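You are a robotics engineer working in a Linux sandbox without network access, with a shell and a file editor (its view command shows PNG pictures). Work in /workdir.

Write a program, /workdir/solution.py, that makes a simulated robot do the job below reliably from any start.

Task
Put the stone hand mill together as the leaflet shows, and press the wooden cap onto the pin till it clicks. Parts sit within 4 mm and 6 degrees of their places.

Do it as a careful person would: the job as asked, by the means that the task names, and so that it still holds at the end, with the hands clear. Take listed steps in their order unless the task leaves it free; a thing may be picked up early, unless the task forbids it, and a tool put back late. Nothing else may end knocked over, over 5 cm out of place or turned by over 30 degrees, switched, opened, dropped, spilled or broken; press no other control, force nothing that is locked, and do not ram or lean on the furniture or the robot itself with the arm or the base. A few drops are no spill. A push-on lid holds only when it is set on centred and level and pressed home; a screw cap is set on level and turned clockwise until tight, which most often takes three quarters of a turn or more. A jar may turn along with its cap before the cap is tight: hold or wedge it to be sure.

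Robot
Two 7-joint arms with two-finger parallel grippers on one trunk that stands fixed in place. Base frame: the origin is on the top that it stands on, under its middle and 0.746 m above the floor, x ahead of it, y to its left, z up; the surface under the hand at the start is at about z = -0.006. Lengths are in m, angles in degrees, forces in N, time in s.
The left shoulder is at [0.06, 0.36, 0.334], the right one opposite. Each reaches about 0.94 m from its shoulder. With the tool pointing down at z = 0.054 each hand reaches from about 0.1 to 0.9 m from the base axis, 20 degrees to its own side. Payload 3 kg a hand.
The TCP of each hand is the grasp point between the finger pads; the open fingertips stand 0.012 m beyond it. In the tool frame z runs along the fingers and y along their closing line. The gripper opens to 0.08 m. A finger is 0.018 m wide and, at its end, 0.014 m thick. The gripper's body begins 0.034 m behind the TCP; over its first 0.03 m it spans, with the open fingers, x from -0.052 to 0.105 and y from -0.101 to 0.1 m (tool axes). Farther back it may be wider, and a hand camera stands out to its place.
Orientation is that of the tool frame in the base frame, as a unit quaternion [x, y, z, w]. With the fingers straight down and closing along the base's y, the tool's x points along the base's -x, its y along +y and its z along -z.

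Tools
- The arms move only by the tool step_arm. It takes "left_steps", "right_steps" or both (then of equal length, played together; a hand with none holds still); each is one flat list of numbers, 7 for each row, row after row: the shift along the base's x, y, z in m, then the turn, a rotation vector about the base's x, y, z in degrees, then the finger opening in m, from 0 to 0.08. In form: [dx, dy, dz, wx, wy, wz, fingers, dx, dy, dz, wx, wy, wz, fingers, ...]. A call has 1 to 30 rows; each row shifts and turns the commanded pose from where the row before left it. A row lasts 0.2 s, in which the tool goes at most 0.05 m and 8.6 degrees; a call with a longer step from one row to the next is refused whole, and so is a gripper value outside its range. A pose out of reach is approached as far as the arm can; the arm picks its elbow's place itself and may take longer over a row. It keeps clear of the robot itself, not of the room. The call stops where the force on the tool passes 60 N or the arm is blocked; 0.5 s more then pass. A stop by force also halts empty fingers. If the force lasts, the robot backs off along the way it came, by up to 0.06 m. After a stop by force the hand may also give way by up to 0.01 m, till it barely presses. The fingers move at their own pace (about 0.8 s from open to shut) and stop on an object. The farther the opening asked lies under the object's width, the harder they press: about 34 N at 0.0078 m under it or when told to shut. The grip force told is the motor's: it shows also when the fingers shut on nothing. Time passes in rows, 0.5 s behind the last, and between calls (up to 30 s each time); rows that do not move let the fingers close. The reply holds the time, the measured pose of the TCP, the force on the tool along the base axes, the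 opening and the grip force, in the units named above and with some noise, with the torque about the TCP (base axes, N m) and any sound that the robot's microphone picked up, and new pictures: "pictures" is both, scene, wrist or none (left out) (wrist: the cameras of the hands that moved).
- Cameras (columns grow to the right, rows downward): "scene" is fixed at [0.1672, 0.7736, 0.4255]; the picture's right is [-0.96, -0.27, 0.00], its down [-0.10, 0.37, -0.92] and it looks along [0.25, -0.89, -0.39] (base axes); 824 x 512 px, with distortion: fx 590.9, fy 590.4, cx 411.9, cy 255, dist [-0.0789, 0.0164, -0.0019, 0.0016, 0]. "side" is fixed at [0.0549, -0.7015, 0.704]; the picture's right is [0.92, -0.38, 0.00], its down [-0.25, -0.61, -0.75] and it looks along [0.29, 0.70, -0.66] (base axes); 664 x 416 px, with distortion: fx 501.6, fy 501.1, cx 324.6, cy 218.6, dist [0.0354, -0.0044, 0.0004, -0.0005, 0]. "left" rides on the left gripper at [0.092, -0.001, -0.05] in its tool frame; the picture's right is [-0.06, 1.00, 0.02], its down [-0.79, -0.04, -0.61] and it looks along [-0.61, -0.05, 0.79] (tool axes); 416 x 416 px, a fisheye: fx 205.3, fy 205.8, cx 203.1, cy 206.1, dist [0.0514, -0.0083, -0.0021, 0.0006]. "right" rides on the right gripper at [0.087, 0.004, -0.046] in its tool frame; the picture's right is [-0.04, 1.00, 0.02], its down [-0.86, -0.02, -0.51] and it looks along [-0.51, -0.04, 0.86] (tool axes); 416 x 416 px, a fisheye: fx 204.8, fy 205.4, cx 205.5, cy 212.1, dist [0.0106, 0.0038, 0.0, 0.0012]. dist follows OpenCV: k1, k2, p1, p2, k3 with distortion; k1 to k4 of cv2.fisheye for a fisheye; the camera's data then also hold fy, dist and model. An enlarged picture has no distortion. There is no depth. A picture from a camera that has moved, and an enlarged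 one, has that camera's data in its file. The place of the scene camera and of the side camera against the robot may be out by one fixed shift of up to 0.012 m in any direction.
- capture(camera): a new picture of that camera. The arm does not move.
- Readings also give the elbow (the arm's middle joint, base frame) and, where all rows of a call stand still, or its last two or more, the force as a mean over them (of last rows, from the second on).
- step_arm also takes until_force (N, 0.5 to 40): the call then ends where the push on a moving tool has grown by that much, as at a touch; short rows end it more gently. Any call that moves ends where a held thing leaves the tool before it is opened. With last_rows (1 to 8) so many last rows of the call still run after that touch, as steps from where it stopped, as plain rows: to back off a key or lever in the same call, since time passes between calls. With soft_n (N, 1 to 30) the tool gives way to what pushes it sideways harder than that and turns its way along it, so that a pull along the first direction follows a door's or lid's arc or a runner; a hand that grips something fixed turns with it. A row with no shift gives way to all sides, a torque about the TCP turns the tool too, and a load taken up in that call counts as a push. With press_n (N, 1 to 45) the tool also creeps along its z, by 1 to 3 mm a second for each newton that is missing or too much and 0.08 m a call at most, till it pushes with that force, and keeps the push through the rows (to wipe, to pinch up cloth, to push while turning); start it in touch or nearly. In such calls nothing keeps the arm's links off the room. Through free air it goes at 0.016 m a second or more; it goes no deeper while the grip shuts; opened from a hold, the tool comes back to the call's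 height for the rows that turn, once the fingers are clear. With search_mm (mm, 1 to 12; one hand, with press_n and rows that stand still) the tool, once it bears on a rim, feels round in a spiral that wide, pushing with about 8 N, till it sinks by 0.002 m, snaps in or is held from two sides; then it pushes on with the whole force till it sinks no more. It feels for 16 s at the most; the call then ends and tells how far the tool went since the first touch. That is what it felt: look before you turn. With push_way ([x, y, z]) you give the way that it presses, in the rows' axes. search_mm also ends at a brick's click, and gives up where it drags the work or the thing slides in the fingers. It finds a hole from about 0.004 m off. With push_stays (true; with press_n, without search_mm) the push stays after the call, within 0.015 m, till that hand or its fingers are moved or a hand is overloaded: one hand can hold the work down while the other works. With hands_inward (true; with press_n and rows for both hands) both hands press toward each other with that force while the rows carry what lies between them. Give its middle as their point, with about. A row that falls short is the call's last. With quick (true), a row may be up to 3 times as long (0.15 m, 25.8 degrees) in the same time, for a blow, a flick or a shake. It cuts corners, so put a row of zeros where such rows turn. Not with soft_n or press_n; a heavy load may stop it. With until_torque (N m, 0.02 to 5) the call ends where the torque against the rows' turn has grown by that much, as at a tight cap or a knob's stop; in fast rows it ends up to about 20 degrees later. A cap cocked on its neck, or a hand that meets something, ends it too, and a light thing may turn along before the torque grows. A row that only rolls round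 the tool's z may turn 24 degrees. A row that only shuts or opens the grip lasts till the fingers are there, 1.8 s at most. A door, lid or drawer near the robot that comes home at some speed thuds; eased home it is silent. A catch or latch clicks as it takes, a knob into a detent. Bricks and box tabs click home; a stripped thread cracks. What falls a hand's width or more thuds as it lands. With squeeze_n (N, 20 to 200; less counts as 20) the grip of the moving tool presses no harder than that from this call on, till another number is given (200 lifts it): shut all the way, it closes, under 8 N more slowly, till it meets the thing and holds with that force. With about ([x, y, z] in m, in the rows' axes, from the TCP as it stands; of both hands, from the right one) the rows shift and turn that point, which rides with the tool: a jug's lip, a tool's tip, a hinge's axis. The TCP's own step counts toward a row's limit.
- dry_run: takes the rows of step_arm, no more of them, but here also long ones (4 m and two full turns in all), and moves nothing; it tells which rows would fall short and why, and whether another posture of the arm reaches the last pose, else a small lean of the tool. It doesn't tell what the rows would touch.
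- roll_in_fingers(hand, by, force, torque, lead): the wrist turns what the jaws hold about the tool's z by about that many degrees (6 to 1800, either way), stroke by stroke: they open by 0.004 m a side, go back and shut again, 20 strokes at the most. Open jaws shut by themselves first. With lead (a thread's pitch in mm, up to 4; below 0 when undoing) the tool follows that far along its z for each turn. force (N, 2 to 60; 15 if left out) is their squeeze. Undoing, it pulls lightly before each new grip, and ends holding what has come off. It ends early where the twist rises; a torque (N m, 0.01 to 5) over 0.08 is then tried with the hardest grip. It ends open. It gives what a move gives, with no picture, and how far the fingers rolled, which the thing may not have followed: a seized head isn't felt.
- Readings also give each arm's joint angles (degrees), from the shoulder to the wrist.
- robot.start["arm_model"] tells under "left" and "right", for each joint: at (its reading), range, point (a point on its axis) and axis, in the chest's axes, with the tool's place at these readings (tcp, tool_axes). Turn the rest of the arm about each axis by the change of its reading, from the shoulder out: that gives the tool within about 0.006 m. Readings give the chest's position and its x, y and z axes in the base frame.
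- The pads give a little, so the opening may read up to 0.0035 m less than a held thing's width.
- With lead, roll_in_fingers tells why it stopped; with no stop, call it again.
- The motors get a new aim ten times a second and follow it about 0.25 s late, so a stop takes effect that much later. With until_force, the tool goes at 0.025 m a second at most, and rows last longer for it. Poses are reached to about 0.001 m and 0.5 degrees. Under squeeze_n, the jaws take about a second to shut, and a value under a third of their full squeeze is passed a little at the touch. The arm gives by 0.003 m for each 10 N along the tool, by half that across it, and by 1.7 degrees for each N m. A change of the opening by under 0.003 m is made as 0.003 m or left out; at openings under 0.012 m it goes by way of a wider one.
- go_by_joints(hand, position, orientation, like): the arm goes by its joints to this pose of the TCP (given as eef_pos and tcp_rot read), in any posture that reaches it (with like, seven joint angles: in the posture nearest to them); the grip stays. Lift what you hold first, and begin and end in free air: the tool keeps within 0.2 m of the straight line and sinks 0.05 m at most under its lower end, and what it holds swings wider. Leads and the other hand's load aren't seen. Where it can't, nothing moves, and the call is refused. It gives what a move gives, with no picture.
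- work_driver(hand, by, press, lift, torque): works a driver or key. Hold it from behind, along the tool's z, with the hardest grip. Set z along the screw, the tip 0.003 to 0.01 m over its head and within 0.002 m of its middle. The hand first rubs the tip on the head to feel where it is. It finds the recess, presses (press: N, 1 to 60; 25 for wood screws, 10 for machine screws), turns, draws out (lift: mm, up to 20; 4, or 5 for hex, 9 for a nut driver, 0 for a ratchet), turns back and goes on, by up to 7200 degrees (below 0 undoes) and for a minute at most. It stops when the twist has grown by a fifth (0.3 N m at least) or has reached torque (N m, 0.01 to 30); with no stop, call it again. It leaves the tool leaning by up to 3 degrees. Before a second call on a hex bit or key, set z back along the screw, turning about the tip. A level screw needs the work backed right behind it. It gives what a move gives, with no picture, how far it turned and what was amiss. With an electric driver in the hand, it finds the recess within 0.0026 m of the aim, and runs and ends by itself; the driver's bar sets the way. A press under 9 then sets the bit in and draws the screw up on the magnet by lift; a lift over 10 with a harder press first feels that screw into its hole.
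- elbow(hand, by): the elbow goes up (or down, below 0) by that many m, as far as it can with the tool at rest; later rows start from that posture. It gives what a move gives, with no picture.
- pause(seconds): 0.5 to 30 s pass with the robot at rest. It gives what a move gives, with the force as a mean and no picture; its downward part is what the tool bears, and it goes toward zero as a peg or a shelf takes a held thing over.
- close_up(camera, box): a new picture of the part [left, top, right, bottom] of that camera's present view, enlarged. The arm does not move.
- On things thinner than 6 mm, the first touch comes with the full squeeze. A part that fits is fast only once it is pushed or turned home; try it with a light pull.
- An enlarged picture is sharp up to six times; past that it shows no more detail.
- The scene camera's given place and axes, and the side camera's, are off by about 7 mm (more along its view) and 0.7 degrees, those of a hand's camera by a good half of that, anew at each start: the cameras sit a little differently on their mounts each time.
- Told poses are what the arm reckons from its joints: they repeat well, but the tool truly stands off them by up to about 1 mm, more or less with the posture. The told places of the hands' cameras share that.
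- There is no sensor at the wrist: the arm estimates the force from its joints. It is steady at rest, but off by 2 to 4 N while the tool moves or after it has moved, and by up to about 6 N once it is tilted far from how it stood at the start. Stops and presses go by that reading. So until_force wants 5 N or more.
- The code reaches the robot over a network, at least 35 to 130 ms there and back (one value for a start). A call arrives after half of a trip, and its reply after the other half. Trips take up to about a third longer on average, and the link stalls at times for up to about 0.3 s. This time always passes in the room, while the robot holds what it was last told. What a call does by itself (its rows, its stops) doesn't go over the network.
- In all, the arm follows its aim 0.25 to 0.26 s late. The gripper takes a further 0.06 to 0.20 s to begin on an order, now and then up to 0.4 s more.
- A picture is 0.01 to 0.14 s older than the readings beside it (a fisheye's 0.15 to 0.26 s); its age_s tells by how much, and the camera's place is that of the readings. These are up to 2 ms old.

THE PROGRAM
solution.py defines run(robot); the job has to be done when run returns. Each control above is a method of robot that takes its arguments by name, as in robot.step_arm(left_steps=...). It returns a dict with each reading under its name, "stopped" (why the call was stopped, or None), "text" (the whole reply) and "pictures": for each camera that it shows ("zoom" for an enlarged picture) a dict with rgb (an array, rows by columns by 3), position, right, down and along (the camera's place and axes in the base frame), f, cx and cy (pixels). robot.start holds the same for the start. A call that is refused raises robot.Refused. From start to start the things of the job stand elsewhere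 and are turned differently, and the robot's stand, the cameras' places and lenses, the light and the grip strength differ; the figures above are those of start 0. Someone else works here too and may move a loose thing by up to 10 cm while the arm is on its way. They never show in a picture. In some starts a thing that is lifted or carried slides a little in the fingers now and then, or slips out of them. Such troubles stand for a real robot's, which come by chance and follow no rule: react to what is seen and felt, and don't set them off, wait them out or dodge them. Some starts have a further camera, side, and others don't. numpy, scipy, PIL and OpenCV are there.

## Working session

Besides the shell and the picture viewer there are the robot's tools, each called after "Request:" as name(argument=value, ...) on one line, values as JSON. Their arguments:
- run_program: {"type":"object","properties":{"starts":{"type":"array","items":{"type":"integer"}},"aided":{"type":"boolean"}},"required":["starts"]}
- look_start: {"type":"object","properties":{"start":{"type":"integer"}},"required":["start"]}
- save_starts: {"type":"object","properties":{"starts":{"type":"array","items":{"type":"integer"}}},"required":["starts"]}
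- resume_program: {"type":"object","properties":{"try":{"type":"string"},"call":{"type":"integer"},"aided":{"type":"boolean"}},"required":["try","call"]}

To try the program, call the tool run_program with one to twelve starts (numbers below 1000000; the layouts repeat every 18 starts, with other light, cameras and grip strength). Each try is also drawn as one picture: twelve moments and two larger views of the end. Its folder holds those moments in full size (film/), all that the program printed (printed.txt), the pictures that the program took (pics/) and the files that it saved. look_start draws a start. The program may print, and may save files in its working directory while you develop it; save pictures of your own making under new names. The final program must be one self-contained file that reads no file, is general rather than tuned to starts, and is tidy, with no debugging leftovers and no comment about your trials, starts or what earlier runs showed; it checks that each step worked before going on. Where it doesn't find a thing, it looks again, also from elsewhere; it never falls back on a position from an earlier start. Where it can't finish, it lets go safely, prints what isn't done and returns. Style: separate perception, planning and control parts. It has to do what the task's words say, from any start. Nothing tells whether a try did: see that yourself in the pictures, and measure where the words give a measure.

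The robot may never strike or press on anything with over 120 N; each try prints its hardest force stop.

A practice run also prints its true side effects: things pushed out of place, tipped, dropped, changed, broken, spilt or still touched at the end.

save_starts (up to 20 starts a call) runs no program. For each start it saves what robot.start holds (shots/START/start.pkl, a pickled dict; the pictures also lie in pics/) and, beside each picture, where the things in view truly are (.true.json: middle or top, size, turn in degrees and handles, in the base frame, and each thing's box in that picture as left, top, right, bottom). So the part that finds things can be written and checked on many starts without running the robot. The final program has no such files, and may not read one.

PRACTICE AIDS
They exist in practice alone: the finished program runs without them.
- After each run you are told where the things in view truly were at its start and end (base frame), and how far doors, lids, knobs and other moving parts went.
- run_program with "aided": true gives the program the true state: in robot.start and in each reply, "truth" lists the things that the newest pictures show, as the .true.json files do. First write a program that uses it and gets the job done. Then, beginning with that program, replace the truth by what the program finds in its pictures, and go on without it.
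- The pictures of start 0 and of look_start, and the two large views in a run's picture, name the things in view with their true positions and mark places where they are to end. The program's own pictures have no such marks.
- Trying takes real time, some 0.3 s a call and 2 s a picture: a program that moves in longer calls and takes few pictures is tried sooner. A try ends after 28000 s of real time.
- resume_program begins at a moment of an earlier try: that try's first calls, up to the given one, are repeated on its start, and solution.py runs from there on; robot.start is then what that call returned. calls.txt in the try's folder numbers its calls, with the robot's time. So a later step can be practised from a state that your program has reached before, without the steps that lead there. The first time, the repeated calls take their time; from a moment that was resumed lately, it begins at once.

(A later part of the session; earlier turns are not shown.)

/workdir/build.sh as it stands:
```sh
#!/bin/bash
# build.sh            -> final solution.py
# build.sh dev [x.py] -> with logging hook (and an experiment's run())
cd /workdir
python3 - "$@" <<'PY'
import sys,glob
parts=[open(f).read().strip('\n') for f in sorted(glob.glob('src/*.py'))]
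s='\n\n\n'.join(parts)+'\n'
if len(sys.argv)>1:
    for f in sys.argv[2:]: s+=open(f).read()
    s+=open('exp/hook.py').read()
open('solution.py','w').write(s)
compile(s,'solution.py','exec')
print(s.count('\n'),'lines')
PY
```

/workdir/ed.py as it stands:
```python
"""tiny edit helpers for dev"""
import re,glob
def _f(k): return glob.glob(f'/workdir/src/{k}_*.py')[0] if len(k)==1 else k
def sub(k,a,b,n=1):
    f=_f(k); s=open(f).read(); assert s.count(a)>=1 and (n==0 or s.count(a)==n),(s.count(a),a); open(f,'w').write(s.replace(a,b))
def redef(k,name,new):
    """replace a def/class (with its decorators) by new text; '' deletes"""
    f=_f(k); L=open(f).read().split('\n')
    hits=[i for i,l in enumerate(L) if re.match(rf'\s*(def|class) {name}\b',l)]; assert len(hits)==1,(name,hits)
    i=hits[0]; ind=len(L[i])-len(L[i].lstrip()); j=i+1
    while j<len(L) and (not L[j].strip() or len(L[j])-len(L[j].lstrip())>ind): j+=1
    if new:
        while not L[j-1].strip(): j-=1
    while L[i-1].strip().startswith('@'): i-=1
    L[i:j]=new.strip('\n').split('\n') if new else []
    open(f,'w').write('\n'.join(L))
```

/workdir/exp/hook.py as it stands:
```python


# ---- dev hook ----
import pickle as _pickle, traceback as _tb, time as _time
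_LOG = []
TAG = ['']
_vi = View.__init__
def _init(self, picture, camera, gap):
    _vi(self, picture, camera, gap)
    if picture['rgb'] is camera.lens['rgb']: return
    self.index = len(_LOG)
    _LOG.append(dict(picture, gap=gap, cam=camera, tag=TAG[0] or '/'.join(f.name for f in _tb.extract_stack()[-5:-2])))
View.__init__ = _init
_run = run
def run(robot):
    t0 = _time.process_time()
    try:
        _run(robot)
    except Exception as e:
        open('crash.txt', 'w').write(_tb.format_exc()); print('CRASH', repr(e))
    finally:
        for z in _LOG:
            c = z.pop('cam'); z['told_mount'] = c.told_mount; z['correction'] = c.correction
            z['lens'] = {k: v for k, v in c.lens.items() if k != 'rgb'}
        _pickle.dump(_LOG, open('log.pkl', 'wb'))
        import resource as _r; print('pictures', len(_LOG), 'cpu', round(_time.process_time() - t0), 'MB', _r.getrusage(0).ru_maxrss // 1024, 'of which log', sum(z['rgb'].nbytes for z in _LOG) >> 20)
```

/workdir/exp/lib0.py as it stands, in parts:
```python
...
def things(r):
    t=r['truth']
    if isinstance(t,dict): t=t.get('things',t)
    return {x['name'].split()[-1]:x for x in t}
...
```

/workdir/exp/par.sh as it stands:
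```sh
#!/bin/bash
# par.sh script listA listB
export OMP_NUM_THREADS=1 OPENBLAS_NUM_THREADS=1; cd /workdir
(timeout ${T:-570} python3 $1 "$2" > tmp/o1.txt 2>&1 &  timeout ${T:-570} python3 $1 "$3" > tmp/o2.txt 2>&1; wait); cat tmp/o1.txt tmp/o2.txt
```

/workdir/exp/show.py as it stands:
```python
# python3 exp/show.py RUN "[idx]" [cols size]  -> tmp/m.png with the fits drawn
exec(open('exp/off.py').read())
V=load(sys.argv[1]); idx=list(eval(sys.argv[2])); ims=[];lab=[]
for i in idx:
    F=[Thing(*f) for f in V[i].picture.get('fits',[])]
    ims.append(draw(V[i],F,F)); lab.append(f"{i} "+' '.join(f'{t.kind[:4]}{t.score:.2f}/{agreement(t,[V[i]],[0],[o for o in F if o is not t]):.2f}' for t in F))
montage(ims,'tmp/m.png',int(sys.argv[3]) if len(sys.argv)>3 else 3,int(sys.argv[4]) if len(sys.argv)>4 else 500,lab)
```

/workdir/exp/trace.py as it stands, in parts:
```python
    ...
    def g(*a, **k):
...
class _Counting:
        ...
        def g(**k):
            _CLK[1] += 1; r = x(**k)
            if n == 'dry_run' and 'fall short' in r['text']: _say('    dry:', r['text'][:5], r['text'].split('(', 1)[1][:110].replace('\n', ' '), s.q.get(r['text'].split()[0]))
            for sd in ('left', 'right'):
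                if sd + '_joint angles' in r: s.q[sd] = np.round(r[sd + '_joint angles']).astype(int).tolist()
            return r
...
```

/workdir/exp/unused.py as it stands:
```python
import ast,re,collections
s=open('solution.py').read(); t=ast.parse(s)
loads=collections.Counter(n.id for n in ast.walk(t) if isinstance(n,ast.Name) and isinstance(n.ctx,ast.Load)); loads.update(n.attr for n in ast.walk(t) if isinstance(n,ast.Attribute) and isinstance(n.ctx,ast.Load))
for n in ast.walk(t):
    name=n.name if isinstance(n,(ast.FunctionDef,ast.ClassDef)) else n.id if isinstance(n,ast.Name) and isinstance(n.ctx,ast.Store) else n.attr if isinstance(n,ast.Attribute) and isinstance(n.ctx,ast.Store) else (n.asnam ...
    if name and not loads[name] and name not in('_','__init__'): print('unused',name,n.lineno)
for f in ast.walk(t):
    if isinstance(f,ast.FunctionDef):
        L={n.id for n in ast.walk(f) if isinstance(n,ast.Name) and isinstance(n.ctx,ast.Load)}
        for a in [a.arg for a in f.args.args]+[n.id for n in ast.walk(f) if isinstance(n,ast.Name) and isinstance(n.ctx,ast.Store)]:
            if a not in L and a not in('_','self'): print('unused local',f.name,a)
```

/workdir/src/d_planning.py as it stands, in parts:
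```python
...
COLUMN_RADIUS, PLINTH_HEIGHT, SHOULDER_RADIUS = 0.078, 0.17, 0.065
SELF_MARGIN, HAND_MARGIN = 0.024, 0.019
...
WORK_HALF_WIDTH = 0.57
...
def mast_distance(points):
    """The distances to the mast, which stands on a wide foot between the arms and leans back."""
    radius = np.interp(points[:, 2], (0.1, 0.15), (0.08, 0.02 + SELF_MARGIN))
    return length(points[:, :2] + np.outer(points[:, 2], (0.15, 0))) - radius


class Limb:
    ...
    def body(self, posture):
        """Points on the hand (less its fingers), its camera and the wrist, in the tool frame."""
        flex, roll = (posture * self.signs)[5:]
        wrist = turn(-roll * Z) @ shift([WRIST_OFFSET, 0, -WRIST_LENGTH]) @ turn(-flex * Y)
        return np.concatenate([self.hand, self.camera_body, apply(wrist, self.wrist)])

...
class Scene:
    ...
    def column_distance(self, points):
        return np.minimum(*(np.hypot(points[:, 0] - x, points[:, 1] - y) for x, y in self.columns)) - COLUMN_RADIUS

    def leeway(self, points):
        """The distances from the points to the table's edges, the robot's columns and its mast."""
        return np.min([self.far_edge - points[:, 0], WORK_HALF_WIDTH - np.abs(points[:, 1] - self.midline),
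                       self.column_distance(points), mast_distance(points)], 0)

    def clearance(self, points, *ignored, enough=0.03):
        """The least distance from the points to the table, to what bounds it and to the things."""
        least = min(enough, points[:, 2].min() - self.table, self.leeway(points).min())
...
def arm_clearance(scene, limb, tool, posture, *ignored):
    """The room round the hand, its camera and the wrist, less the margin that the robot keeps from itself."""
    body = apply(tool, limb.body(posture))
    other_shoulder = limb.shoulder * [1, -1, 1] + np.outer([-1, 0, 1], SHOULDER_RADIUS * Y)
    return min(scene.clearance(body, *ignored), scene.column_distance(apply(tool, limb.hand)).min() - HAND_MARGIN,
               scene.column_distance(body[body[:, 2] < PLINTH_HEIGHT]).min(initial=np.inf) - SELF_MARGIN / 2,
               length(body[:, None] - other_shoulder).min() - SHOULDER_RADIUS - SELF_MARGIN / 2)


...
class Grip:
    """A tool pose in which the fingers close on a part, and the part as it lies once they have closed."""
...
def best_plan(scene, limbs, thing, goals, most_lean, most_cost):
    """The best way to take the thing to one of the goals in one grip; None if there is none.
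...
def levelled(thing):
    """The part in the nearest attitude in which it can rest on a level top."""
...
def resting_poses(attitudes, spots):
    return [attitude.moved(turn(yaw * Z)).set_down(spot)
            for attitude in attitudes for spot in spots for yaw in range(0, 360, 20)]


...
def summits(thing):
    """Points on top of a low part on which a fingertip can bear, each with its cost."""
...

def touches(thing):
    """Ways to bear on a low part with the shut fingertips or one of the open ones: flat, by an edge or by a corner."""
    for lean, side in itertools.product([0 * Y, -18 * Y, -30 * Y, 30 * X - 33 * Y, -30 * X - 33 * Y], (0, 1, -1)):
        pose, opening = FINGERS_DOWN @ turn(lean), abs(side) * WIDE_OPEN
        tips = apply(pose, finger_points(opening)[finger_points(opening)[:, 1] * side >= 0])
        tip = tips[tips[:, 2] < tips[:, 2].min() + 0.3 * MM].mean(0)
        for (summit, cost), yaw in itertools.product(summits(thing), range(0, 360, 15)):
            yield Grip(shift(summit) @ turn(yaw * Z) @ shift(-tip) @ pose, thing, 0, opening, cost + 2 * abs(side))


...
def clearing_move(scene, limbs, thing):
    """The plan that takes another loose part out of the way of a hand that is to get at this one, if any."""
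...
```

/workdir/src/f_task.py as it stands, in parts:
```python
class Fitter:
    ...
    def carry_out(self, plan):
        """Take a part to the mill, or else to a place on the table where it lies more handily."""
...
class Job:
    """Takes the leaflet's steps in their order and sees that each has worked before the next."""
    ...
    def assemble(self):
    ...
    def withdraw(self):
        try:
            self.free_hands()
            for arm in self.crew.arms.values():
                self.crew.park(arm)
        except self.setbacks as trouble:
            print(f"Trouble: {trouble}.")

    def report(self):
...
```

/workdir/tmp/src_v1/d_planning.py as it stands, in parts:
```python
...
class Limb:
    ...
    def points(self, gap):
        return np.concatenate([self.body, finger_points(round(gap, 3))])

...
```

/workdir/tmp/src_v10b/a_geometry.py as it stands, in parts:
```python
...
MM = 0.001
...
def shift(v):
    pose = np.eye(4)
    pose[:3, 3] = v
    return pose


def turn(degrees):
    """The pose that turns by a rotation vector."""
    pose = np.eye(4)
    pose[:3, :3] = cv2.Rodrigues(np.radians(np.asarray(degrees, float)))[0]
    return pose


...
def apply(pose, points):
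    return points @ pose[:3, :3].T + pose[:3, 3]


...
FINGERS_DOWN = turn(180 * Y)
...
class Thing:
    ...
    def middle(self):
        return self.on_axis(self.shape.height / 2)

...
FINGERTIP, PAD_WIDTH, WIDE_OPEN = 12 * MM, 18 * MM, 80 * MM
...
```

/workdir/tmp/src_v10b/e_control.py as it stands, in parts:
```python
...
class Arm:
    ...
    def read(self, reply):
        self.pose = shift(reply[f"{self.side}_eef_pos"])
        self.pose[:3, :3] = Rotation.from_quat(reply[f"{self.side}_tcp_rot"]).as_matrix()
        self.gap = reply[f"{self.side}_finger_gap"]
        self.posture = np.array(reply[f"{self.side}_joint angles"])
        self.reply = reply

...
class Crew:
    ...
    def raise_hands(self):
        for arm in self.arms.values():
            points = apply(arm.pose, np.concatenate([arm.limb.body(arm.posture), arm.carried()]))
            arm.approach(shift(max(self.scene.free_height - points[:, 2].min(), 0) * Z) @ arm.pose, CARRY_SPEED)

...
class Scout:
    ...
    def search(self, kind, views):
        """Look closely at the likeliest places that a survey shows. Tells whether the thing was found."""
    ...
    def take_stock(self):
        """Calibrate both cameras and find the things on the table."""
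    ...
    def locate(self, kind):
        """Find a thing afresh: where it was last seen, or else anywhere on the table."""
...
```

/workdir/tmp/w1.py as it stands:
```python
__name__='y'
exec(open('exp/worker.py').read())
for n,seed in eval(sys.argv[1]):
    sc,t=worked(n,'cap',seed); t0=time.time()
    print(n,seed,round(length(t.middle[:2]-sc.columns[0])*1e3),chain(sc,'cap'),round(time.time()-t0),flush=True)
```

```bash
cd /workdir && ./build.sh; grep -v " ask " runs/053_start136/trace.txt | grep -E "choose|!!|identify (pin|handle)|find_held handle|> (lift|set_down|insert|release|lower|drag|put_away)" | cut -c1-170 | head -90; grep -E "!!|choose" runs/054_start134/trace.txt | cut -c1-170
```

```text
2284 lines
[1250s c59 p16]   identify handle([ 176.2 -259.3    9.5] y164 t86.5 q0.87) 1.5s
[1301s c83 p22]   identify pin([ 571.8 -330.2    4.5] y68 t88.9 q0.73) 1.6s
[1400s c150 p40]   choose Plan(right cost 12.5 grip 2.0 lean 18>18 DRAG0.08 -> pin([ 589.3 -366.2    4.5] y68 t88.9 q0.73)) 25.6s
[1400s c150 p40] > drag right Plan(right cost 12.5 grip 2.0 lean 18>18 DRAG0.08 -> pin([ 589.3 -366.2    4.5] y68 t88.9 q0.73))
[1465s c170 p43]   identify pin([ 592.9 -365.8    4.1] y29 t89.8 q0.74) 1.9s
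[1465s c170 p43]   choose Plan(right cost 12.2 grip 2.0 lean 0>0 DRAG0.08 -> pin([ 598.7 -401.3    4.1] y29 t89.8 q0.74)) 24.3s
[1465s c170 p43] > drag right Plan(right cost 12.2 grip 2.0 lean 0>0 DRAG0.08 -> pin([ 598.7 -401.3    4.1] y29 t89.8 q0.74))
[1524s c190 p49]   identify pin([ 593.  -402.7    4.9] y35 t88.0 q0.37) 1.9s
[1595s c237 p62]   identify pin([ 592.  -403.4    4.6] y32 t89.8 q0.74) 2.0s
[1595s c237 p62]   choose Plan(right cost 6.7 grip 5.0 lean 0>0 stage -> pin([ 465.  -422.7    4.2] y-98 t90.0 q0.74)) 9.3s
[1621s c248 p64] > lift right
[1624s c252 p65] > set_down right pin([ 465.  -422.7    4.2] y-98 t90.0 q0.74)
[1634s c259 p66] > lower right
[1636s c260 p66] > release right
[1653s c274 p69]   identify pin([ 464.4 -423.4    4.5] y-99 t90.0 q0.73) 1.9s
[1653s c274 p69]   choose Plan(right cost 16.9 grip 1.7 lean 22>68 final -> pin([312.4 -88.   66.1] y-134 t0.0 q0.73)) 3.5s
[1680s c286 p71] > lift right
[1683s c290 p72] > insert right pin([312.4 -88.   65.6] y-134 t0.0 q0.73)
[1702s c301 p74] > release right
[1723s c323 p80]   choose Plan(left cost 0.9 grip 0.0 lean 0>0 final -> stone([312.3 -87.9  71.9] y-59 t0.0 q0.80)) 0.6s
[1750s c336 p82] > lift left
[1754s c342 p83] > insert left stone([312.3 -87.9  65.7] y-59 t0.0 q0.80)
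[1772s c351 p85] > release left
[1792s c372 p91]   choose Plan(left cost 0.1 grip 0.0 lean 4>0 final -> stone([312.2 -88.1  72. ] y-59 t0.0 q0.82)) 0.1s
[1821s c384 p93] > release left
[1837s c398 p96]   choose Plan(right cost 7.4 grip 3.0 lean 22>22 final -> bridge([311.7 -88.   84.7] y-59 t180.0 q0.87)) 2.2s
[1864s c412 p98] > lift right
[1867s c416 p99] > insert right bridge([311.7 -88.   81.1] y-59 t180.0 q0.87)
[1886s c428 p102] > release right
[1900s c441 p105]   choose Plan(right cost 1.6 grip 0.8 lean 11>11 final -> cap([312.6 -87.7 101.3] y50 t0.0 q0.89)) 1.4s
[1922s c451 p107] > lift right
[1925s c455 p108] > insert right cap([312.6 -87.7 101.3] y50 t0.0 q0.89)
[1938s c465 p110] > release right
[1987s c506 p122]   choose Plan(left cost 12.0 grip 5.7 lean 33>29 stage -> handle([465.  292.8  10.9] y80 t90.0 q0.87)) 13.1s
[2031s c519 p124] > lift left
[2031s c520 p124] !! the handle slipped out of the fingers
[2052s c534 p127]   identify handle([ 172.4 -261.9    9.1] y178 t86.5 q0.91) 2.2s
[2067s c550 p133]   choose Plan(left cost 12.4 grip 5.7 lean 33>30 stage -> handle([390.  318.4  10.9] y-99 t90.0 q0.91)) 12.7s
[2110s c563 p135] > lift left
[2113s c567 p136]   find_held handle([ 172.4 -263.3   39.6] y178 t86.5 q0.83) 0.2s
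[2113s c567 p136] > set_down left handle([390.  318.4  10.9] y-99 t90.0 q0.91)
[2116s c569 p136] !! the handle slipped out of the fingers
[2181s c615 p148]   identify handle([  93.5 -249.5    8.9] y2 t86.2 q0.90) 1.2s
[2197s c632 p154]   choose Plan(left cost 29.0 grip 2.0 lean 45>45 DRAG0.08 -> handle([ 132.9 -256.6    8.9] y2 t86.2 q0.90)) 59.3s
[2197s c632 p154] > drag left Plan(left cost 29.0 grip 2.0 lean 45>45 DRAG0.08 -> handle([ 132.9 -256.6    8.9] y2 t86.2 q0.90))
[2237s c637 p154] !! refused it found no way there; nothing moved
[2247s c640 p154] !! the left arm was stopped on its way
[2262s c651 p156]   identify handle([  93.5 -249.5    9.4] y35 t86.2 q0.89) 1.4s
[2277s c666 p162] !! there is no way to take hold of the handle
[2316s c672 p164]   identify handle([  93.4 -249.6    9.2] y39 t86.2 q0.90) 1.3s
[2330s c688 p170] !! there is no way to take hold of the handle
[2370s c695 p172]   identify handle([  93.4 -249.3    9.4] y43 t86.2 q0.91) 1.3s
[2384s c710 p178] !! there is no way to take hold of the handle
[2422s c716 p180]   identify handle([  93.6 -249.5    9.3] y51 t86.2 q0.90) 1.3s
[2437s c732 p186] !! there is no way to take hold of the handle
[2477s c739 p188]   identify handle([  93.5 -249.3    9.7] y52 t86.3 q0.90) 1.3s
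[2490s c754 p194] !! there is no way to take hold of the handle
[2530s c761 p196]   identify handle([  93.5 -249.5    9.5] y58 t86.2 q0.90) 1.2s
[2544s c776 p202] !! there is no way to take hold of the handle
[2583s c783 p204]   identify handle([  93.5 -249.3    9.4] y63 t86.1 q0.91) 1.2s
[2597s c798 p210] !! there is no way to take hold of the handle
[2637s c805 p212]   identify handle([  93.5 -249.6    9.5] y65 t86.2 q0.92) 1.3s
[2651s c821 p218] !! there is no way to take hold of the handle
[2690s c827 p220]   identify handle([  93.5 -249.6    9.4] y65 t86.3 q0.91) 1.3s
[2704s c843 p226] !! there is no way to take hold of the handle
[2744s c850 p228]   identify handle([  93.4 -249.4    9.2] y67 t86.2 q0.90) 1.3s
[2759s c866 p234] !! there is no way to take hold of the handle
[2798s c872 p236]   identify handle([  93.5 -249.5    9.6] y68 t86.2 q0.91) 1.3s
[2812s c888 p242] !! there is no way to take hold of the handle
[2851s c894 p244]   identify handle([  93.5 -249.6    9.5] y69 t86.3 q0.90) 1.4s
[2866s c910 p250] !! there is no way to take hold of the handle
[2905s c917 p252]   identify handle([  93.6 -249.5    9.4] y69 t86.2 q0.91) 1.3s
[2919s c932 p258] !! there is no way to take hold of the handle
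[258s c159 p40]   choose Plan(right cost 0.0 grip 0.0 lean 0>0 final -> pin([354.1 -34.4  63.4] y-2 t0.0 q0.90)) 0.5s
[325s c205 p51]   choose Plan(right cost 0.9 grip 0.0 lean 0>0 final -> stone([353.9 -34.6  69.3] y42 t0.0 q0.78)) 0.3s
[391s c251 p62]   choose Plan(right cost 0.1 grip 0.0 lean 4>0 final -> stone([354.1 -34.3  69.3] y43 t0.0 q0.78)) 0.1s
[439s c277 p67]   choose Plan(right cost 7.1 grip 3.4 lean 22>22 final -> bridge([353.7 -34.5  82. ] y-138 t179.9 q0.83)) 1.4s
[544s c344 p82]   choose Plan(left cost 8.0 grip 1.7 lean 22>23 final -> cap([354.2 -34.4  99.8] y-106 t0.0 q0.88)) 7.1s
[650s c411 p99]   choose Plan(left cost 0.3 grip 0.0 lean 0>0 final -> handle([318.5   6.6 106.1] y12 t0.3 q0.91)) 0.5s
```

```bash
cd /workdir && awk '/c51[3-9] |c520 |c55[7-9] |c56[0-9] |c63[3-9] |c640 /' runs/053_start136/trace.txt | cut -c1-260; python3 exp/show.py 053_start136 "[123,124,134,135,136]" 5 300
```

```text
[2021s c514 p123] > recheck handle([ 176.2 -259.3    9.5] y164 t86.5 q0.87) base([312.8 -87.7  26.8] y5 t0.0 q0.86) leaflet([507.  -84.5 130.8] y-10 t0.0 q0.51) rack([ 313.7 -306.6    2.2] y-95 t0.0 q0.57) board([321.  140.5   2.1] y84 t0.0 q0.57) pin([312.8 -
[2021s c514 p123]   track handle([ 176.4 -260.3    9.6] y164 t86.5 q0.87) 0.2s
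[2023s c515 p123]     l  ask [ 0.3 -0.8 -0.1] err [0.5 0.1 0.1] z 51.8 F [-0.5  1.1 -0.1] gap 36.6  
[2028s c516 p123]     l {'until_force': 8} ask [ -0.2  -0.  -34. ] err [ 0.1 -0.   0.4] z 18.1 F [ 1.2 -1.  -0.2] gap 36.6  
[2028s c518 p124] > recheck handle([ 176.4 -260.3    9.6] y164 t86.5 q0.87) base([312.8 -87.7  26.8] y5 t0.0 q0.86) leaflet([507.  -84.5 130.8] y-10 t0.0 q0.51) rack([ 313.7 -306.6    2.2] y-95 t0.0 q0.57) board([321.  140.5   2.1] y84 t0.0 q0.57) pin([312.8 -
[2028s c518 p124]   track handle([ 176.7 -260.2    9.7] y164 t86.5 q0.90) 0.1s
[2031s c519 p124]     l  ask [0. 0. 0.] err [ 0.4 -0.7  1.6] z 19.4 F [ 1.2 -1.6  1.8] gap 21.4  
[2031s c519 p124] > lift left
[2031s c520 p124] !! the handle slipped out of the fingers
[2033s c520 p124]     l  ask [0. 0. 8.] err [ 3.2 -1.9  6.8] z 33.2 F [ 1.5 -0.5  0. ] gap 0.0  stopped in row 5 (left hand): the held thing left the tool
[2100s c558 p134] > recheck handle([ 172.4 -261.9    9.1] y178 t86.5 q0.91) base([312.7 -87.9  26.8] y4 t0.0 q0.84) leaflet([507.  -84.5 130.8] y-10 t0.0 q0.51) rack([ 313.7 -306.6    2.2] y-95 t0.0 q0.57) board([321.  140.5   2.1] y84 t0.0 q0.57) pin([312.7 -
[2100s c558 p134]   track handle([ 172.6 -263.1    9.2] y178 t86.5 q0.89) 0.2s
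[2102s c559 p134]     l  ask [ 0.2 -1.2 -0.1] err [-0.2  0.4  0.1] z 51.4 F [-0.2  1.6 -0.9] gap 37.0  
[2107s c560 p134]     l {'until_force': 8} ask [  0.1  -0.1 -34. ] err [ 0.1 -0.3  1.3] z 18.7 F [ 1.6  0.2 -0.5] gap 37.0  
[2107s c562 p135] > recheck handle([ 172.6 -263.1    9.2] y178 t86.5 q0.89) base([312.7 -87.9  26.8] y4 t0.0 q0.84) leaflet([507.  -84.5 130.8] y-10 t0.0 q0.51) rack([ 313.7 -306.6    2.2] y-95 t0.0 q0.57) board([321.  140.5   2.1] y84 t0.0 q0.57) pin([312.7 -
[2107s c562 p135]   track handle([ 172.7 -262.8    9.3] y178 t86.5 q0.86) 0.1s
[2110s c563 p135]     l  ask [0. 0. 0.] err [ 0.  -0.3  0.4] z 18.2 F [ 1.6  0.1 -0.1] gap 21.5  
[2110s c563 p135] > lift left
[2112s c564 p135]     l  ask [0. 0. 8.] err [ 0.  -0.1  0.8] z 26.8 F [ 2.   0.  -1.1] gap 21.5  
[2113s c565 p135]     l  ask [ 0.  0. 22.] err [-0.1  0.  -0.1] z 48.2 F [ 0.7  0.7 -0.7] gap 21.5  
[2113s c565 p135] > sees_load left
[2113s c567 p136]   find_held handle([ 172.4 -263.3   39.6] y178 t86.5 q0.83) 0.2s
[2113s c567 p136] > set_down left handle([390.  318.4  10.9] y-99 t90.0 q0.91)
[2116s c568 p136]     l  ask [ 0.7  0.7 95.1] err [-0.1  0.3  0. ] z 143.4 F [ 0.   0.1 -1.4] gap 23.5  
[2116s c569 p136] !! the handle slipped out of the fingers
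[2116s c569 p136]     l J 0.7s dq 33 [74 38 -4 92 33 71 45] ask [233.4 280.    5.1] err [-233.4 -279.8   -5. ] z 143.4 F [-0.2  0.2 -1.4] gap 0.0  heard: thud stopped (left hand): the held thing left the tool
[2116s c569 p136] > locate handle
[2116s c569 p136] > look_over right
[2116s c569 p136] > survey right
[2231s c633 p154]     l  ask [0. 0. 0.] err [-0.6 -0.1 -0.2] z 583.8 F [ 0.  -0.2 -0.4] gap 79.7  
[2233s c634 p154]     r J 34.1s dq 1 [ 22 -20   2 135   1  66  37] ask [ 149.2 -100.1  194.2] err [ 0.3 -0.6  0.6] z 368.8 F [0.2 1.1 2.1] gap 79.9  
[2235s c635 p154]     r J 1.8s dq 0 [ -2 -28   2 109   1  99  -1] ask [ -22.7 -173.5  215.6] err [-0.2 -0.5  0.3] z 584.3 F [ 1.2 -0.3 -0.5] gap 79.9  
[2237s c636 p154]     l J 5.9s dq 5 [ 38   0   6 110 -73  50  55] ask [ 154.7 -318.7  -77. ] err [ 0.4 -0.6 -0.5] z 506.4 F [ 2.6 -0.1 -1.1] gap 79.7  
[2237s c637 p154] !! refused it found no way there; nothing moved
[2237s c637 p154]     l J 0.0s dq 71 [ 38   0   6 110 -73  50  55] ask [-444.2 -248.  -345.5] err [444.5 247.6 345.2] z 506.4 F [ 2.6 -0.1 -1.1] gap 79.7  
[2244s c638 p154]     l  ask [-438.3 -249.9 -340.8] err [0.5 0.9 0.6] z 166.6 F [ 2.8 -0.1  0. ] gap 79.7  
[2244s c639 p154]     l  ask [-6.   1.6 -4.9] err [-0.1  0.6  0.5] z 161.7 F [ 2.6 -0.6  0. ] gap 79.7  
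[2247s c640 p154]     l  ask [  0.   -0.2 -82.8] err [ 0.3 -0.  21.5] z 100.1 F [1.5 0.5 0.6] gap 79.7  
[2247s c640 p154] !! the left arm was stopped on its way
```

View /workdir/tmp/m.png

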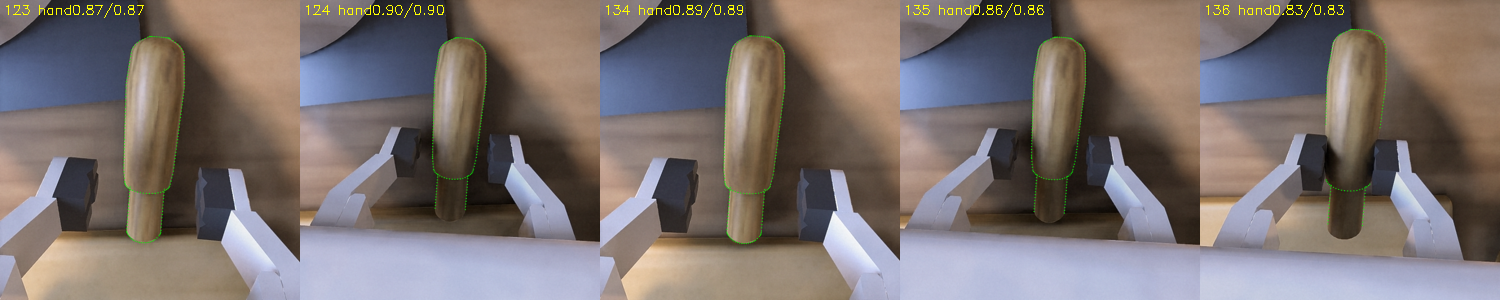

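```bash
cd /workdir && cat tmp/slips.py | head -30; python3 - <<'EOF'
import glob,re,collections
tot=collections.Counter(); dr=collections.Counter()
for f in sorted(glob.glob('runs/0[2345]*/trace.txt')):
    cur=None
    for l in open(f):
        m=re.search(r'(choose|workable) Plan\(\w+ cost [\d.]+ grip ([\d.]+) lean (\d+)>(\d+) (final|stage) -> (\w+)',l)
        if m: cur=(m.group(6),float(m.group(2)),int(m.group(3)),int(m.group(4)))
        if cur and '> lift' in l or cur and '> pick' in l: tot[cur[0],min(int(cur[1]),6)]+=1
        if '!! the' in l and 'slipped' in l and cur: dr[cur[0],min(int(cur[1]),6)]+=1; print(f[5:17],cur,end='; ')
print()
for k in sorted(tot): print(k,dr[k],tot[k],end=' | ')
EOF
grep -c slipped runs/04[6]_*/printed.txt runs/050_*/printed.txt | grep -v ":0"
```

```text
import glob,re,numpy as np
num=r'\[\s*(-?[\d.]+)\s+(-?[\d.]+)\s+(-?[\d.]+)\s*\]'
for f in sorted(glob.glob('runs/0[2-4]*/trace.txt')):
    L=open(f).read().split('\n')
    for i,l in enumerate(L):
        m=re.search(r'!! the (\w+) slipped out',l) or re.search(r'DROP (\w+)',l)
        if not m: continue
        k=m.group(1); drop='DROP' in l
        if drop and not f.startswith(('runs/040','runs/045')): continue
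        j=max(j for j in range(i) if re.search(rf'(find_held|track) {k}\(',L[j]))
        p=np.array(re.search(num,L[j].split(k+'(')[1]).groups(),float)
        g=[x for x in L[j:i] if '> insert' in x or '> set_down' in x]
        goal=np.array(re.search(num,g[-1].split(k+'(')[1]).groups(),float) if g else None
        moves=[np.array(re.search('ask '+num,x).groups(),float) for x in L[j:i+(0 if drop else 2)] if ' ask ' in x and re.search('ask '+num,x)]
        e=[x for x in L[i:] if f'> advance {k}' in x]
        n=L.index(e[0],i) if e else len(L)
        ids=[x for x in L[i:n] if f'identify {k}(' in x and float(re.search(r' q(-?[\d.]+)',x).group(1))>0.55]
        q=np.array(re.search(num,ids[-1].split(k+'(')[1]).groups(),float) if ids else None
        a=p+sum(moves[:-1],np.zeros(3)); b=a+moves[-1]
        if q is None: d=-1
        else:
            t=np.clip(((q-a)[:2]@(b-a)[:2])/max((b-a)[:2]@(b-a)[:2],1e-6),0,1); d=np.linalg.norm((q-a-t*(b-a))[:2])
        print(f[5:17].ljust(12),'drop' if drop else 'SLIP',k.ljust(6),'d',int(d),'' if drop else (L[i+1].split('] ',1)[1].strip()[:10],moves[-1].round().tolist(),len(moves)),'' if q is None else q.round().tolist())
022_start23/ ('stone', 0.0, 0, 0); 022_start23/ ('stone', 0.0, 0, 0); 022_start25/ ('bridge', 1.6, 44, 46); 029_start62/ ('pin', 0.0, 0, 0); 029_start68/ ('pin', 0.0, 0, 0); 030_start62/ ('stone', 0.0, 0, 0); 030_start62/ ('stone', 0.0, 0, 0); 030_start62/ ('stone', 0.0, 0, 0); 030_start62/ ('stone', 0.0, 0, 0); 030_start62/ ('stone', 0.0, 0, 0); 030_start62/ ('stone', 0.0, 0, 0); 030_start62/ ('stone', 0.0, 0, 0); 030_start62/ ('stone', 0.0, 0, 0); 030_start68/ ('stone', 0.2, 0, 0); 030_start73/ ('stone', 0.0, 0, 0); 030_start73/ ('bridge', 5.1, 0, 6); 030_start76/ ('pin', 0.0, 11, 11); 034_start62/ ('stone',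 0.0, 0, 0); 034_start78/ ('bridge', 7.1, 0, 0); 034_start78/ ('bridge', 1.0, 44, 46); 034_start80/ ('stone', 0.0, 0, 0); 035_start5/t ('bridge', 0.7, 44, 46); 035_start5/t ('bridge', 3.3, 55, 35); 036_start10/ ('pin', 0.0, 11, 11); 036_start10/ ('pin', 0.0, 11, 11); 036_start10/ ('bridge', 3.0, 22, 22); 036_start13/ ('pin', 0.0, 0, 0); 036_start13/ ('stone', 0.0, 0, 0); 036_start2/t ('pin', 1.7, 22, 68); 037_start105 ('bridge', 0.6, 0, 0); 037_start105 ('bridge', 0.6, 0, 0); 037_start105 ('bridge', 0.6, 0, 0); 037_start78/ ('pin', 0.0, 0, 0); 037_start78/ ('bridge', 0.6, 0, 0); 038_start113 ('stone', 0.0, 0, 0); 038_start114 ('bridge', 9.8, 33, 33); 038_start116 ('handle', 0.0, 0, 0); 038_start117 ('cap', 0.8, 11, 11); 040_start101 ('bridge', 5.1, 0, 6); 040_start102 ('bridge', 1.0, 44, 46); 040_start108 ('bridge', 2.7, 44, 46); 040_start109 ('stone', 0.0, 0, 0); 040_start112 ('pin', 0.0, 11, 11); 045_start104 ('pin', 0.0, 0, 0); 045_start105 ('bridge', 0.6, 0, 0); 045_start113 ('bridge', 0.4, 22, 22); 045_start113 ('bridge', 0.6, 44, 46); 045_start113 ('bridge', 0.6, 0, 0); 045_start113 ('handle', 0.0, 0, 0); 045_start113 ('handle', 0.3, 22, 64); 045_start117 ('bridge', 0.6, 0, 0); 047_start131 ('bridge', 0.6, 44, 46); 049_start113 ('bridge', 2.7, 44, 46); 049_start131 ('bridge', 0.3, 0, 0); 053_start136 ('handle', 5.7, 33, 29); 053_start136 ('handle', 5.7, 33, 30); 
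('bridge', 0) 12 102 | ('bridge', 1) 3 33 | ('bridge', 2) 2 14 | ('bridge', 3) 2 18 | ('bridge', 5) 2 32 | ('bridge', 6) 2 15 | ('cap', 0) 1 69 | ('cap', 1) 0 35 | ('cap', 2) 0 3 | ('cap', 3) 0 8 | ('cap', 5) 0 2 | ('cap', 6) 0 2 | ('handle', 0) 3 89 | ('handle', 1) 0 1 | ('handle', 3) 0 1 | ('handle', 4) 0 1 | ('handle', 5) 2 7 | ('handle', 6) 0 10 | ('pin', 0) 9 119 | ('pin', 1) 1 19 | ('pin', 3) 0 8 | ('pin', 4) 0 3 | ('pin', 5) 0 7 | ('pin', 6) 0 9 | ('stone', 0) 17 129 | runs/046_start130/printed.txt:1
runs/050_start133/printed.txt:1
runs/050_start136/printed.txt:1
runs/050_start143/printed.txt:2
```

```bash
cd /workdir && python3 tmp/slips.py | grep -v stone | awk '{$1=substr($1,1,3) substr($1,10); print}' | sed "s/\.0//g; s/[(),']//g" | cut -c1-90 | sort -k2,3 | awk '{printf "%s | ", $0} NR%2==0{print ""}' | head -70
```

```text
02225/ SLIP bridge d 86 l J 2.9s d [-24 -72 18] 3 [440 440 -1] | 03073/ SLIP bridge d 4 r ask [ 0 [0 0 95] 1 [432 -205 8] | 
03478/ SLIP bridge d 4 r J 1.2s d [181 -2 -0] 2 [200 -0 2] | 03478/ SLIP bridge d 60 r ask [  [0 -0 -105] 4 [369 150 12] | 
0355/t SLIP bridge d 40 l ask [  [0 -0 110] 1 [245 310 18] | 0355/t SLIP bridge d 72 l J 2.6s d [5 10 22] 2 [220 279 17] | 
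03610/ SLIP bridge d -1 r ask [-0 [-0 0 95] 1 | 037105 SLIP bridge d 2 l ask [ 0 [1 0 86] 1 [223 -156 10] | 
037105 SLIP bridge d 2 l ask [-0 [-0 1 86] 1 [221 -159 10] | 037105 SLIP bridge d 6 l ask [ 0 [0 0 22] 3 [222 -153 10] | 
03778/ SLIP bridge d 177 l ask [ 0 [1 0 95] 1 [55 -25 4] | 038114 SLIP bridge d 24 l ask [ 0 [0 0 22] 3 [218 -375 1] | 
040101 SLIP bridge d 165 r J 1.4s d [19 25 10] 2 [602 -418 3] | 040102 SLIP bridge d 46 r J 2.4s d [-60 -110 17] 2 [457 -313 5] | 
040108 SLIP bridge d 49 r ask [ - [-0 -0 169] 1 [451 -306 3] | 045105 SLIP bridge d 1 r ask [-0 [-1 0 85] 1 [291 268 11] | 
045113 SLIP bridge d 1 r ask [ 0 [0 0 94] 1 [341 453 42] | 045113 SLIP bridge d 59 r ask [ 0 [0 -0 85] 1 [330 318 18] | 
045113 SLIP bridge d 79 l J 2s d [-15 -0 -20] 2 [197 267 19] | 045117 SLIP bridge d 128 l J 1.6s d [20 16 10] 2 [457 498 2] | 
047131 SLIP bridge d 162 l J 2.4s d [-3 -1 -15] 2 [78 262 7] | 049113 SLIP bridge d 0 r ask [ 0 [0 0 22] 3 [391 -467 8] | 
049131 SLIP bridge d 14 r ask [  [0 -0 -90] 4 [182 162 13] | 038117 SLIP cap d 14 r J 1.4s d [34 178 5] 2 [393 -303 15] | 
038116 SLIP handle d 0 l ask [-0 [-0 -0 84] 1 [278 -252 52] | 045113 SLIP handle d 2 r ask [ 0 [0 0 22] 3 [448 -306 10] | 
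045113 SLIP handle d 58 r ask [  [0 -0 121] 1 [448 -304 10] | 02962/ SLIP pin d 63 r ask [-0 [-1 -0 84] 1 [372 -174 -0] | 
02968/ SLIP pin d 13 l J 1.3s d [163 265 10] 2 [398 -47 -1] | 03076/ SLIP pin d 0 l ask [-0 [-0 0 85] 1 [279 -117 33] | 
03610/ SLIP pin d 0 r ask [ 0 [0 0 85] 1 [363 -265 40] | 03610/ SLIP pin d 105 r J 1.3s d [-52 189 -0] 2 [464 -300 3] | 
03613/ SLIP pin d 0 l ask [-0 [-0 0 86] 1 [307 -197 33] | 0362/t SLIP pin d 64 l ask [ - [-0 -1 121] 1 [528 448 0] | 
03778/ SLIP pin d 48 l ask [-0 [-0 0 85] 1 [421 -223 9] | 040112 SLIP pin d 0 r ask [ 0 [0 0 85] 1 [279 -118 34] | 
045104 SLIP pin d 3 l ask [ 0 [0 -0 89] 1 [298 -182 35] | 040102 drop bridge d 21 [458 -217 4] | 
040106 drop bridge d 9 [156 -168 3] | 040107 drop bridge d 35 [316 -0 15] | 
040108 drop bridge d 13 [416 -317 4] | 040109 drop bridge d 81 [449 -328 10] | 
040110 drop bridge d 10 [192 -52 2] | 040112 drop bridge d 10 [126 -109 0] | 
045104 drop bridge d 9 [150 -141 2] | 045105 drop bridge d 19 [190 -182 2] | 
045107 drop bridge d 15 [242 -112 10] | 045109 drop bridge d 3 [483 -191 9] | 
045111 drop bridge d 24 [380 -383 7] | 045115 drop bridge d 5 [432 300 -0] | 
045118 drop bridge d 15 [347 -441 6] | 045119 drop bridge d 27 [509 -421 4] | 
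040101 drop cap d 88 [349 -346 17] | 040102 drop cap d 396 [436 115 8] | 
040106 drop cap d 165 [403 159 5] | 040108 drop cap d 110 [386 -147 6] | 
040110 drop cap d 47 [143 -204 6] | 040112 drop cap d 39 [354 -191 4] | 
045104 drop cap d 40 [357 -176 15] | 045105 drop cap d 76 [361 -60 4] | 
045109 drop cap d 28 [160 -235 10] | 045111 drop cap d 39 [375 -377 9] | 
045113 drop cap d 43 [387 -367 9] | 045115 drop cap d 5 [186 -93 11] | 
045117 drop cap d 247 [210 -570 7] | 045118 drop cap d 64 [525 -317 10] | 
045119 drop cap d 31 [248 -226 4] | 040102 drop handle d 214 [291 -524 7] | 
040106 drop handle d 238 [474 -37 6] | 040108 drop handle d 52 [266 -415 6] | 
040110 drop handle d 179 [545 -255 5] | 040112 drop handle d 44 [222 -343 4] | 
045104 drop handle d 31 [415 -140 5] | 045105 drop handle d 161 [412 -348 4] | 
045109 drop handle d -1 | 045111 drop handle d 11 [406 -200 10] | 
045113 drop handle d 5 [452 -245 46] | 045115 drop handle d 121 [262 -445 3] | 
045119 drop handle d 116 [488 -286 9] | 040100 drop pin d 64 [379 -178 4] | 
040101 drop pin d 8 [331 -275 38] | 040102 drop pin d 34 [303 -149 11] | 
040103 drop pin d 261 [57 13 -2] | 040106 drop pin d 64 [316 -64 2] | 
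040107 drop pin d 68 [346 -508 12] | 040108 drop pin d 61 [323 -111 1] | 
040109 drop pin d 46 [358 -32 24] | 040110 drop pin d 65 [314 -212 10] | 
040111 drop pin d 223 [62 -138 5] | 040115 drop pin d 79 [366 -37 -2] | 
045105 drop pin d 130 [499 -186 -0] | 045107 drop pin d 89 [418 -461 2] | 
045109 drop pin d 102 [262 -160 17] | 045111 drop pin d 14 [301 -148 30] | 
045113 drop pin d 10 [388 -173 11] | 045115 drop pin d 61 [385 -195 -2] | 
045117 drop pin d 64 [470 -231 0] | 045118 drop pin d 45 [430 -168 4] | 
045119 drop pin d 142 [565 -256 1] | 
```

```bash
cd /workdir && cat > tmp/ed13.py <<'EOF'
exec(open('ed.py').read())
redef('d','touches','''
def touches(thing):
    """Ways to bear on a low part with the shut fingertips or with one of the open ones: flat, or by an edge."""
    leans, fingers = (0, 18, 30), (0, 1, -1)
    for (summit, cost), yaw, lean, finger in itertools.product(summits(thing), range(0, 360, 15), leans, fingers):
        tip = np.array([PAD_WIDTH / 2 * (lean > 0), finger * (WIDE_OPEN / 2 + 7 * MM), FINGERTIP])
        tool = shift(summit) @ turn(yaw * Z) @ FINGERS_DOWN @ turn(-lean * Y) @ shift(-tip)
        yield Grip(tool, thing, 0, abs(finger) * WIDE_OPEN, cost + 3 * abs(finger))
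''')
redef('d','leeway','''
    def leeway(self, points):
        """The distances from the points to the table's edges, the robot's columns and its mast."""
        to_columns = self.column_distance(points) - SELF_MARGIN / 2 * (points[:, 2] < PLINTH_HEIGHT)
        return np.min([self.far_edge - points[:, 0], WORK_HALF_WIDTH - np.abs(points[:, 1] - self.midline),
                       to_columns, mast_distance(points)], 0)
''')
sub('d','''               scene.column_distance(body[body[:, 2] < PLINTH_HEIGHT]).min(initial=np.inf) - SELF_MARGIN / 2,
''','')
EOF
python3 tmp/ed13.py; ./build.sh; awk 'length>120{print FILENAME":"FNR}' src/*.py; python3 exp/unused.py; T=560 exp/par.sh tmp/w1.py "[(11,0),(1,2),(1,3)]" "[(8,0),(8,4),(8,5)]"
```

```text
2283 lines
unused run 2279
11 0 116 (True, ' r32(55>55) l1(0>0)') 69
1 2 163 (True, ' HANDLEl0(0>0) l9(33>33)') 94
1 3 117 (True, ' HANDLEl1(0>0) r25(55>55) r2(11>11)') 134
8 0 114 (False, ' HANDLEl0(0>0) NONE') 105
8 4 163 (True, ' HANDLEl0(0>0) l8(22>22)') 104
8 5 119 (True, ' HANDLEl0(0>0) r25(55>55) r1(0>0)') 132
```

```bash
cd /workdir && cat > exp/coltest.py <<'EOF'


def run(robot):
    global grips
    job = Job(robot); crew, scene = job.crew, job.scene
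    crew.raise_hands(); job.scout.take_stock(); job.stock_taken = True
    def do(plan):
        job.fitter.carry_out(plan); job.scout.locate(plan.goal.kind)
        print('moved', plan.goal.kind, (scene.things[plan.goal.kind].middle - plan.goal.middle) * 1e3, round(scene.things[plan.goal.kind].tilt))
    try:
        home = scene.things['handle']; do(clearing_move(scene, crew.limbs, scene.things['cap']))
        cap = scene.things['cap']
        for d in (0.125, 0.13, 0.14):
            spot = np.array([*scene.columns[0], scene.table]) + d * apply(turn(28 * Z), X)
            plan = best_plan(scene, crew.limbs, cap, resting_poses([levelled(cap)], [spot]), 62, 40)
            if plan: break
        print('d', d); do(plan)
        do(best_plan(scene, crew.limbs, scene.things['handle'], resting_poses([levelled(home)], [home.foot]), 62, 40))
    except Trouble as t:
        print('harness', t); job.in_doubt = True
    old = grips
    def shoved_only(scene, thing):
        G = old(scene, thing)
        return [g for g in G if g.opening == WIDE_OPEN] if thing.kind == 'cap' and thing.middle[0] < 0.19 else G
    grips = shoved_only
    job.assemble(); job.withdraw(); job.report()
EOF
./build.sh dev exp/trace.py exp/coltest.py
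```

```text
2406 lines
```

Request:
run_program(starts=[19,80], aided=true)

```text
start 19: the program ran to its end; ended at 1082 s after 662 calls; force stops 0; side effects: none; picture: runs/055_start19/film.png
truly, at the start (base frame, m): stone mill base middle [0.354, 0.097, 0.028], turned -105.0 degrees; steel pivot pin middle [0.352, -0.1, 0.042], turned -15.0 degrees; upper millstone middle [0.339, 0.367, 0.025], turned -6.0 degrees; wooden bridge middle [0.427, -0.207, 0.014], turned -144.0 degrees; wooden mill handle middle [0.25, -0.26, 0.045], turned -156.0 degrees; wooden pin cap middle [0.191, -0.253, 0.01], turned -56.0 degrees; hand mill leaflet middle [0.584, 0.128, 0.132], turned -91.0 degrees; square beech board middle [0.328, 0.329, 0.005], turned -87.0 degrees; beech socket board middle [0.306, -0.143, 0.011], turned -92.0 degrees
truly, at the end (base frame, m): stone mill base middle [0.354, 0.097, 0.028], turned -105.0 degrees; steel pivot pin middle [0.354, 0.097, 0.066], turned 1.0 degrees; upper millstone middle [0.354, 0.096, 0.066], turned 45.0 degrees; wooden bridge middle [0.354, 0.097, 0.08], turned -136.0 degrees; wooden mill handle middle [0.319, 0.131, 0.105], turned -93.0 degrees; wooden pin cap middle [0.354, 0.097, 0.1], turned 30.0 degrees
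moved handle [ 0.5 -0.1  0.6] 0
d 0.125
moved cap [ 0.2 -0.3 -0.5] 0
moved handle [ 0.6  1.2 -0.1] 0
Trouble: the left arm was stopped on its way.
The mill is assembled.
pictures 146 cpu 292 MB 371 of which log 72

start 80: the program ran to its end; ended at 1099 s after 655 calls; force stops 0; side effects: none; picture: runs/055_start80/film.png
truly, at the start (base frame, m): stone mill base middle [0.355, -0.033, 0.023], turned -94.0 degrees; steel pivot pin middle [0.404, -0.229, 0.038], turned 27.0 degrees; upper millstone middle [0.3, 0.205, 0.018], turned 104.0 degrees; wooden bridge middle [0.326, -0.417, 0.001], turned 170.0 degrees; wooden mill handle middle [0.279, -0.252, 0.052], turned 58.0 degrees; wooden pin cap middle [0.235, -0.361, 0.004], turned 167.0 degrees; hand mill leaflet middle [0.616, 0.004, 0.124], turned -84.0 degrees; beech socket board middle [0.362, -0.283, 0.005], turned -83.0 degrees
truly, at the end (base frame, m): stone mill base middle [0.356, -0.034, 0.023], turned -94.0 degrees; steel pivot pin middle [0.356, -0.034, 0.063], turned 27.0 degrees; upper millstone middle [0.355, -0.034, 0.064], turned 59.0 degrees; wooden bridge middle [0.356, -0.034, 0.079], turned -121.0 degrees; wooden mill handle middle [0.309, -0.007, 0.106], turned 85.0 degrees; wooden pin cap middle [0.356, -0.034, 0.102], turned 115.0 degrees
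moved handle [-0.   0.2  0.7] 0
d 0.14
moved cap [-1.8  0.6  0.7] 1
moved handle [-1.3 -0.   0.1] 0
Trouble: the bridge slipped out of the fingers.
The mill is assembled.
pictures 152 cpu 367 MB 383 of which log 75
```

```bash
cd /workdir && ./build.sh; for s in 19 80; do grep -E "!!|choose.*(cap|handle)" runs/055_start$s/trace.txt | cut -c1-150; done; grep -B5 "!! the left arm" runs/055_start19/trace.txt | cut -c1-240
```

```text
2283 lines
[681s c434 p97]   choose Plan(left cost 0.4 grip 0.0 lean 0>0 stage -> handle([415.  506.1  44.8] y151 t0.0 q0.92)) 36.4s
[770s c475 p104]   choose Plan(left cost 17.5 grip 6.7 lean 44>44 final -> cap([354.1  97.6 100. ] y21 t0.0 q0.91)) 9.0s
[788s c479 p104] !! refused it found no way there; nothing moved
[791s c481 p104] !! the left arm was stopped on its way
[825s c505 p110]   choose Plan(right cost 24.6 grip 8.5 lean 55>55 stage -> cap([ 390.  -337.2   10. ] y38 t0.0 q0.92)) 36.6s
[905s c544 p117]   choose Plan(right cost 1.7 grip 1.1 lean 11>11 final -> cap([354.2  97.5 100. ] y107 t0.0 q0.93)) 1.4s
[1000s c613 p134]   choose Plan(left cost 0.5 grip 0.0 lean 0>0 final -> handle([319.5 132.3 105.6] y74 t0.1 q0.86)) 1.0s
[670s c405 p91] !! the bridge slipped out of the fingers
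[828s c505 p116]   choose Plan(left cost 0.3 grip 0.0 lean 0>0 stage -> handle([440.  222.5  41. ] y63 t0.0 q0.92)) 43.3s
[919s c544 p123]   choose Plan(left cost 14.3 grip 6.1 lean 33>32 final -> cap([355.7 -34.6 100.5] y-60 t0.0 q0.85)) 9.3s
[1019s c610 p140]   choose Plan(left cost 0.0 grip 0.0 lean 0>0 final -> handle([309.1  -6.3 106.6] y15 t0.2 q0.86)) 0.5s
[788s c478 p104]     l J 1.9s dq 3 [ 50  16   8 124  39  60  53] ask [   0.5 -227.2   31.1] err [ 0.2 -0.1  0.2] z 173.7 F [ 0.7 -1.5  1.5] gap 79.9  
[788s c479 p104] !! refused it found no way there; nothing moved
[788s c479 p104]     l J 0.0s dq 41 [ 50  16   8 124  39  60  53] ask [ -81.2 -158.3  -34.5] err [ 81.4 158.2  34.6] z 173.7 F [ 0.7 -1.5  1.5] gap 79.9  
[790s c480 p104]     l  ask [ -81.2 -158.3  -34.5] err [3.3 2.5 1.5] z 140.6 F [ 1.1 -1.8  0.2] gap 79.9  
[791s c481 p104]     l  ask [ -3.3  -2.5 -93.1] err [ 2.7  1.9 78.9] z 126.4 F [-0.1 -1.   1.4] gap 79.9  
[791s c481 p104] !! the left arm was stopped on its way
```

```bash
cd /workdir && rm -rf tmp/src_v11 && cp -r src tmp/src_v11 && cp solution.py tmp/final_v11.py && cat tmp/few.py exp/hook.py && ./build.sh dev exp/trace.py; df -h . | tail -1
```

```text
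Job.MOST_TROUBLES = 6


# ---- dev hook ----
import pickle as _pickle, traceback as _tb, time as _time
_LOG = []
TAG = ['']
_vi = View.__init__
def _init(self, picture, camera, gap):
    _vi(self, picture, camera, gap)
    if picture['rgb'] is camera.lens['rgb']: return
    self.index = len(_LOG)
    _LOG.append(dict(picture, gap=gap, cam=camera, tag=TAG[0] or '/'.join(f.name for f in _tb.extract_stack()[-5:-2])))
View.__init__ = _init
_run = run
def run(robot):
    t0 = _time.process_time()
    try:
        _run(robot)
    except Exception as e:
        open('crash.txt', 'w').write(_tb.format_exc()); print('CRASH', repr(e))
    finally:
        for z in _LOG:
            c = z.pop('cam'); z['told_mount'] = c.told_mount; z['correction'] = c.correction
            z['lens'] = {k: v for k, v in c.lens.items() if k != 'rgb'}
        _pickle.dump(_LOG, open('log.pkl', 'wb'))
        import resource as _r; print('pictures', len(_LOG), 'cpu', round(_time.process_time() - t0), 'MB', _r.getrusage(0).ru_maxrss // 1024, 'of which log', sum(z['rgb'].nbytes for z in _LOG) >> 20)
2380 lines
/dev/vda        252G   18G   65G  22% /
```

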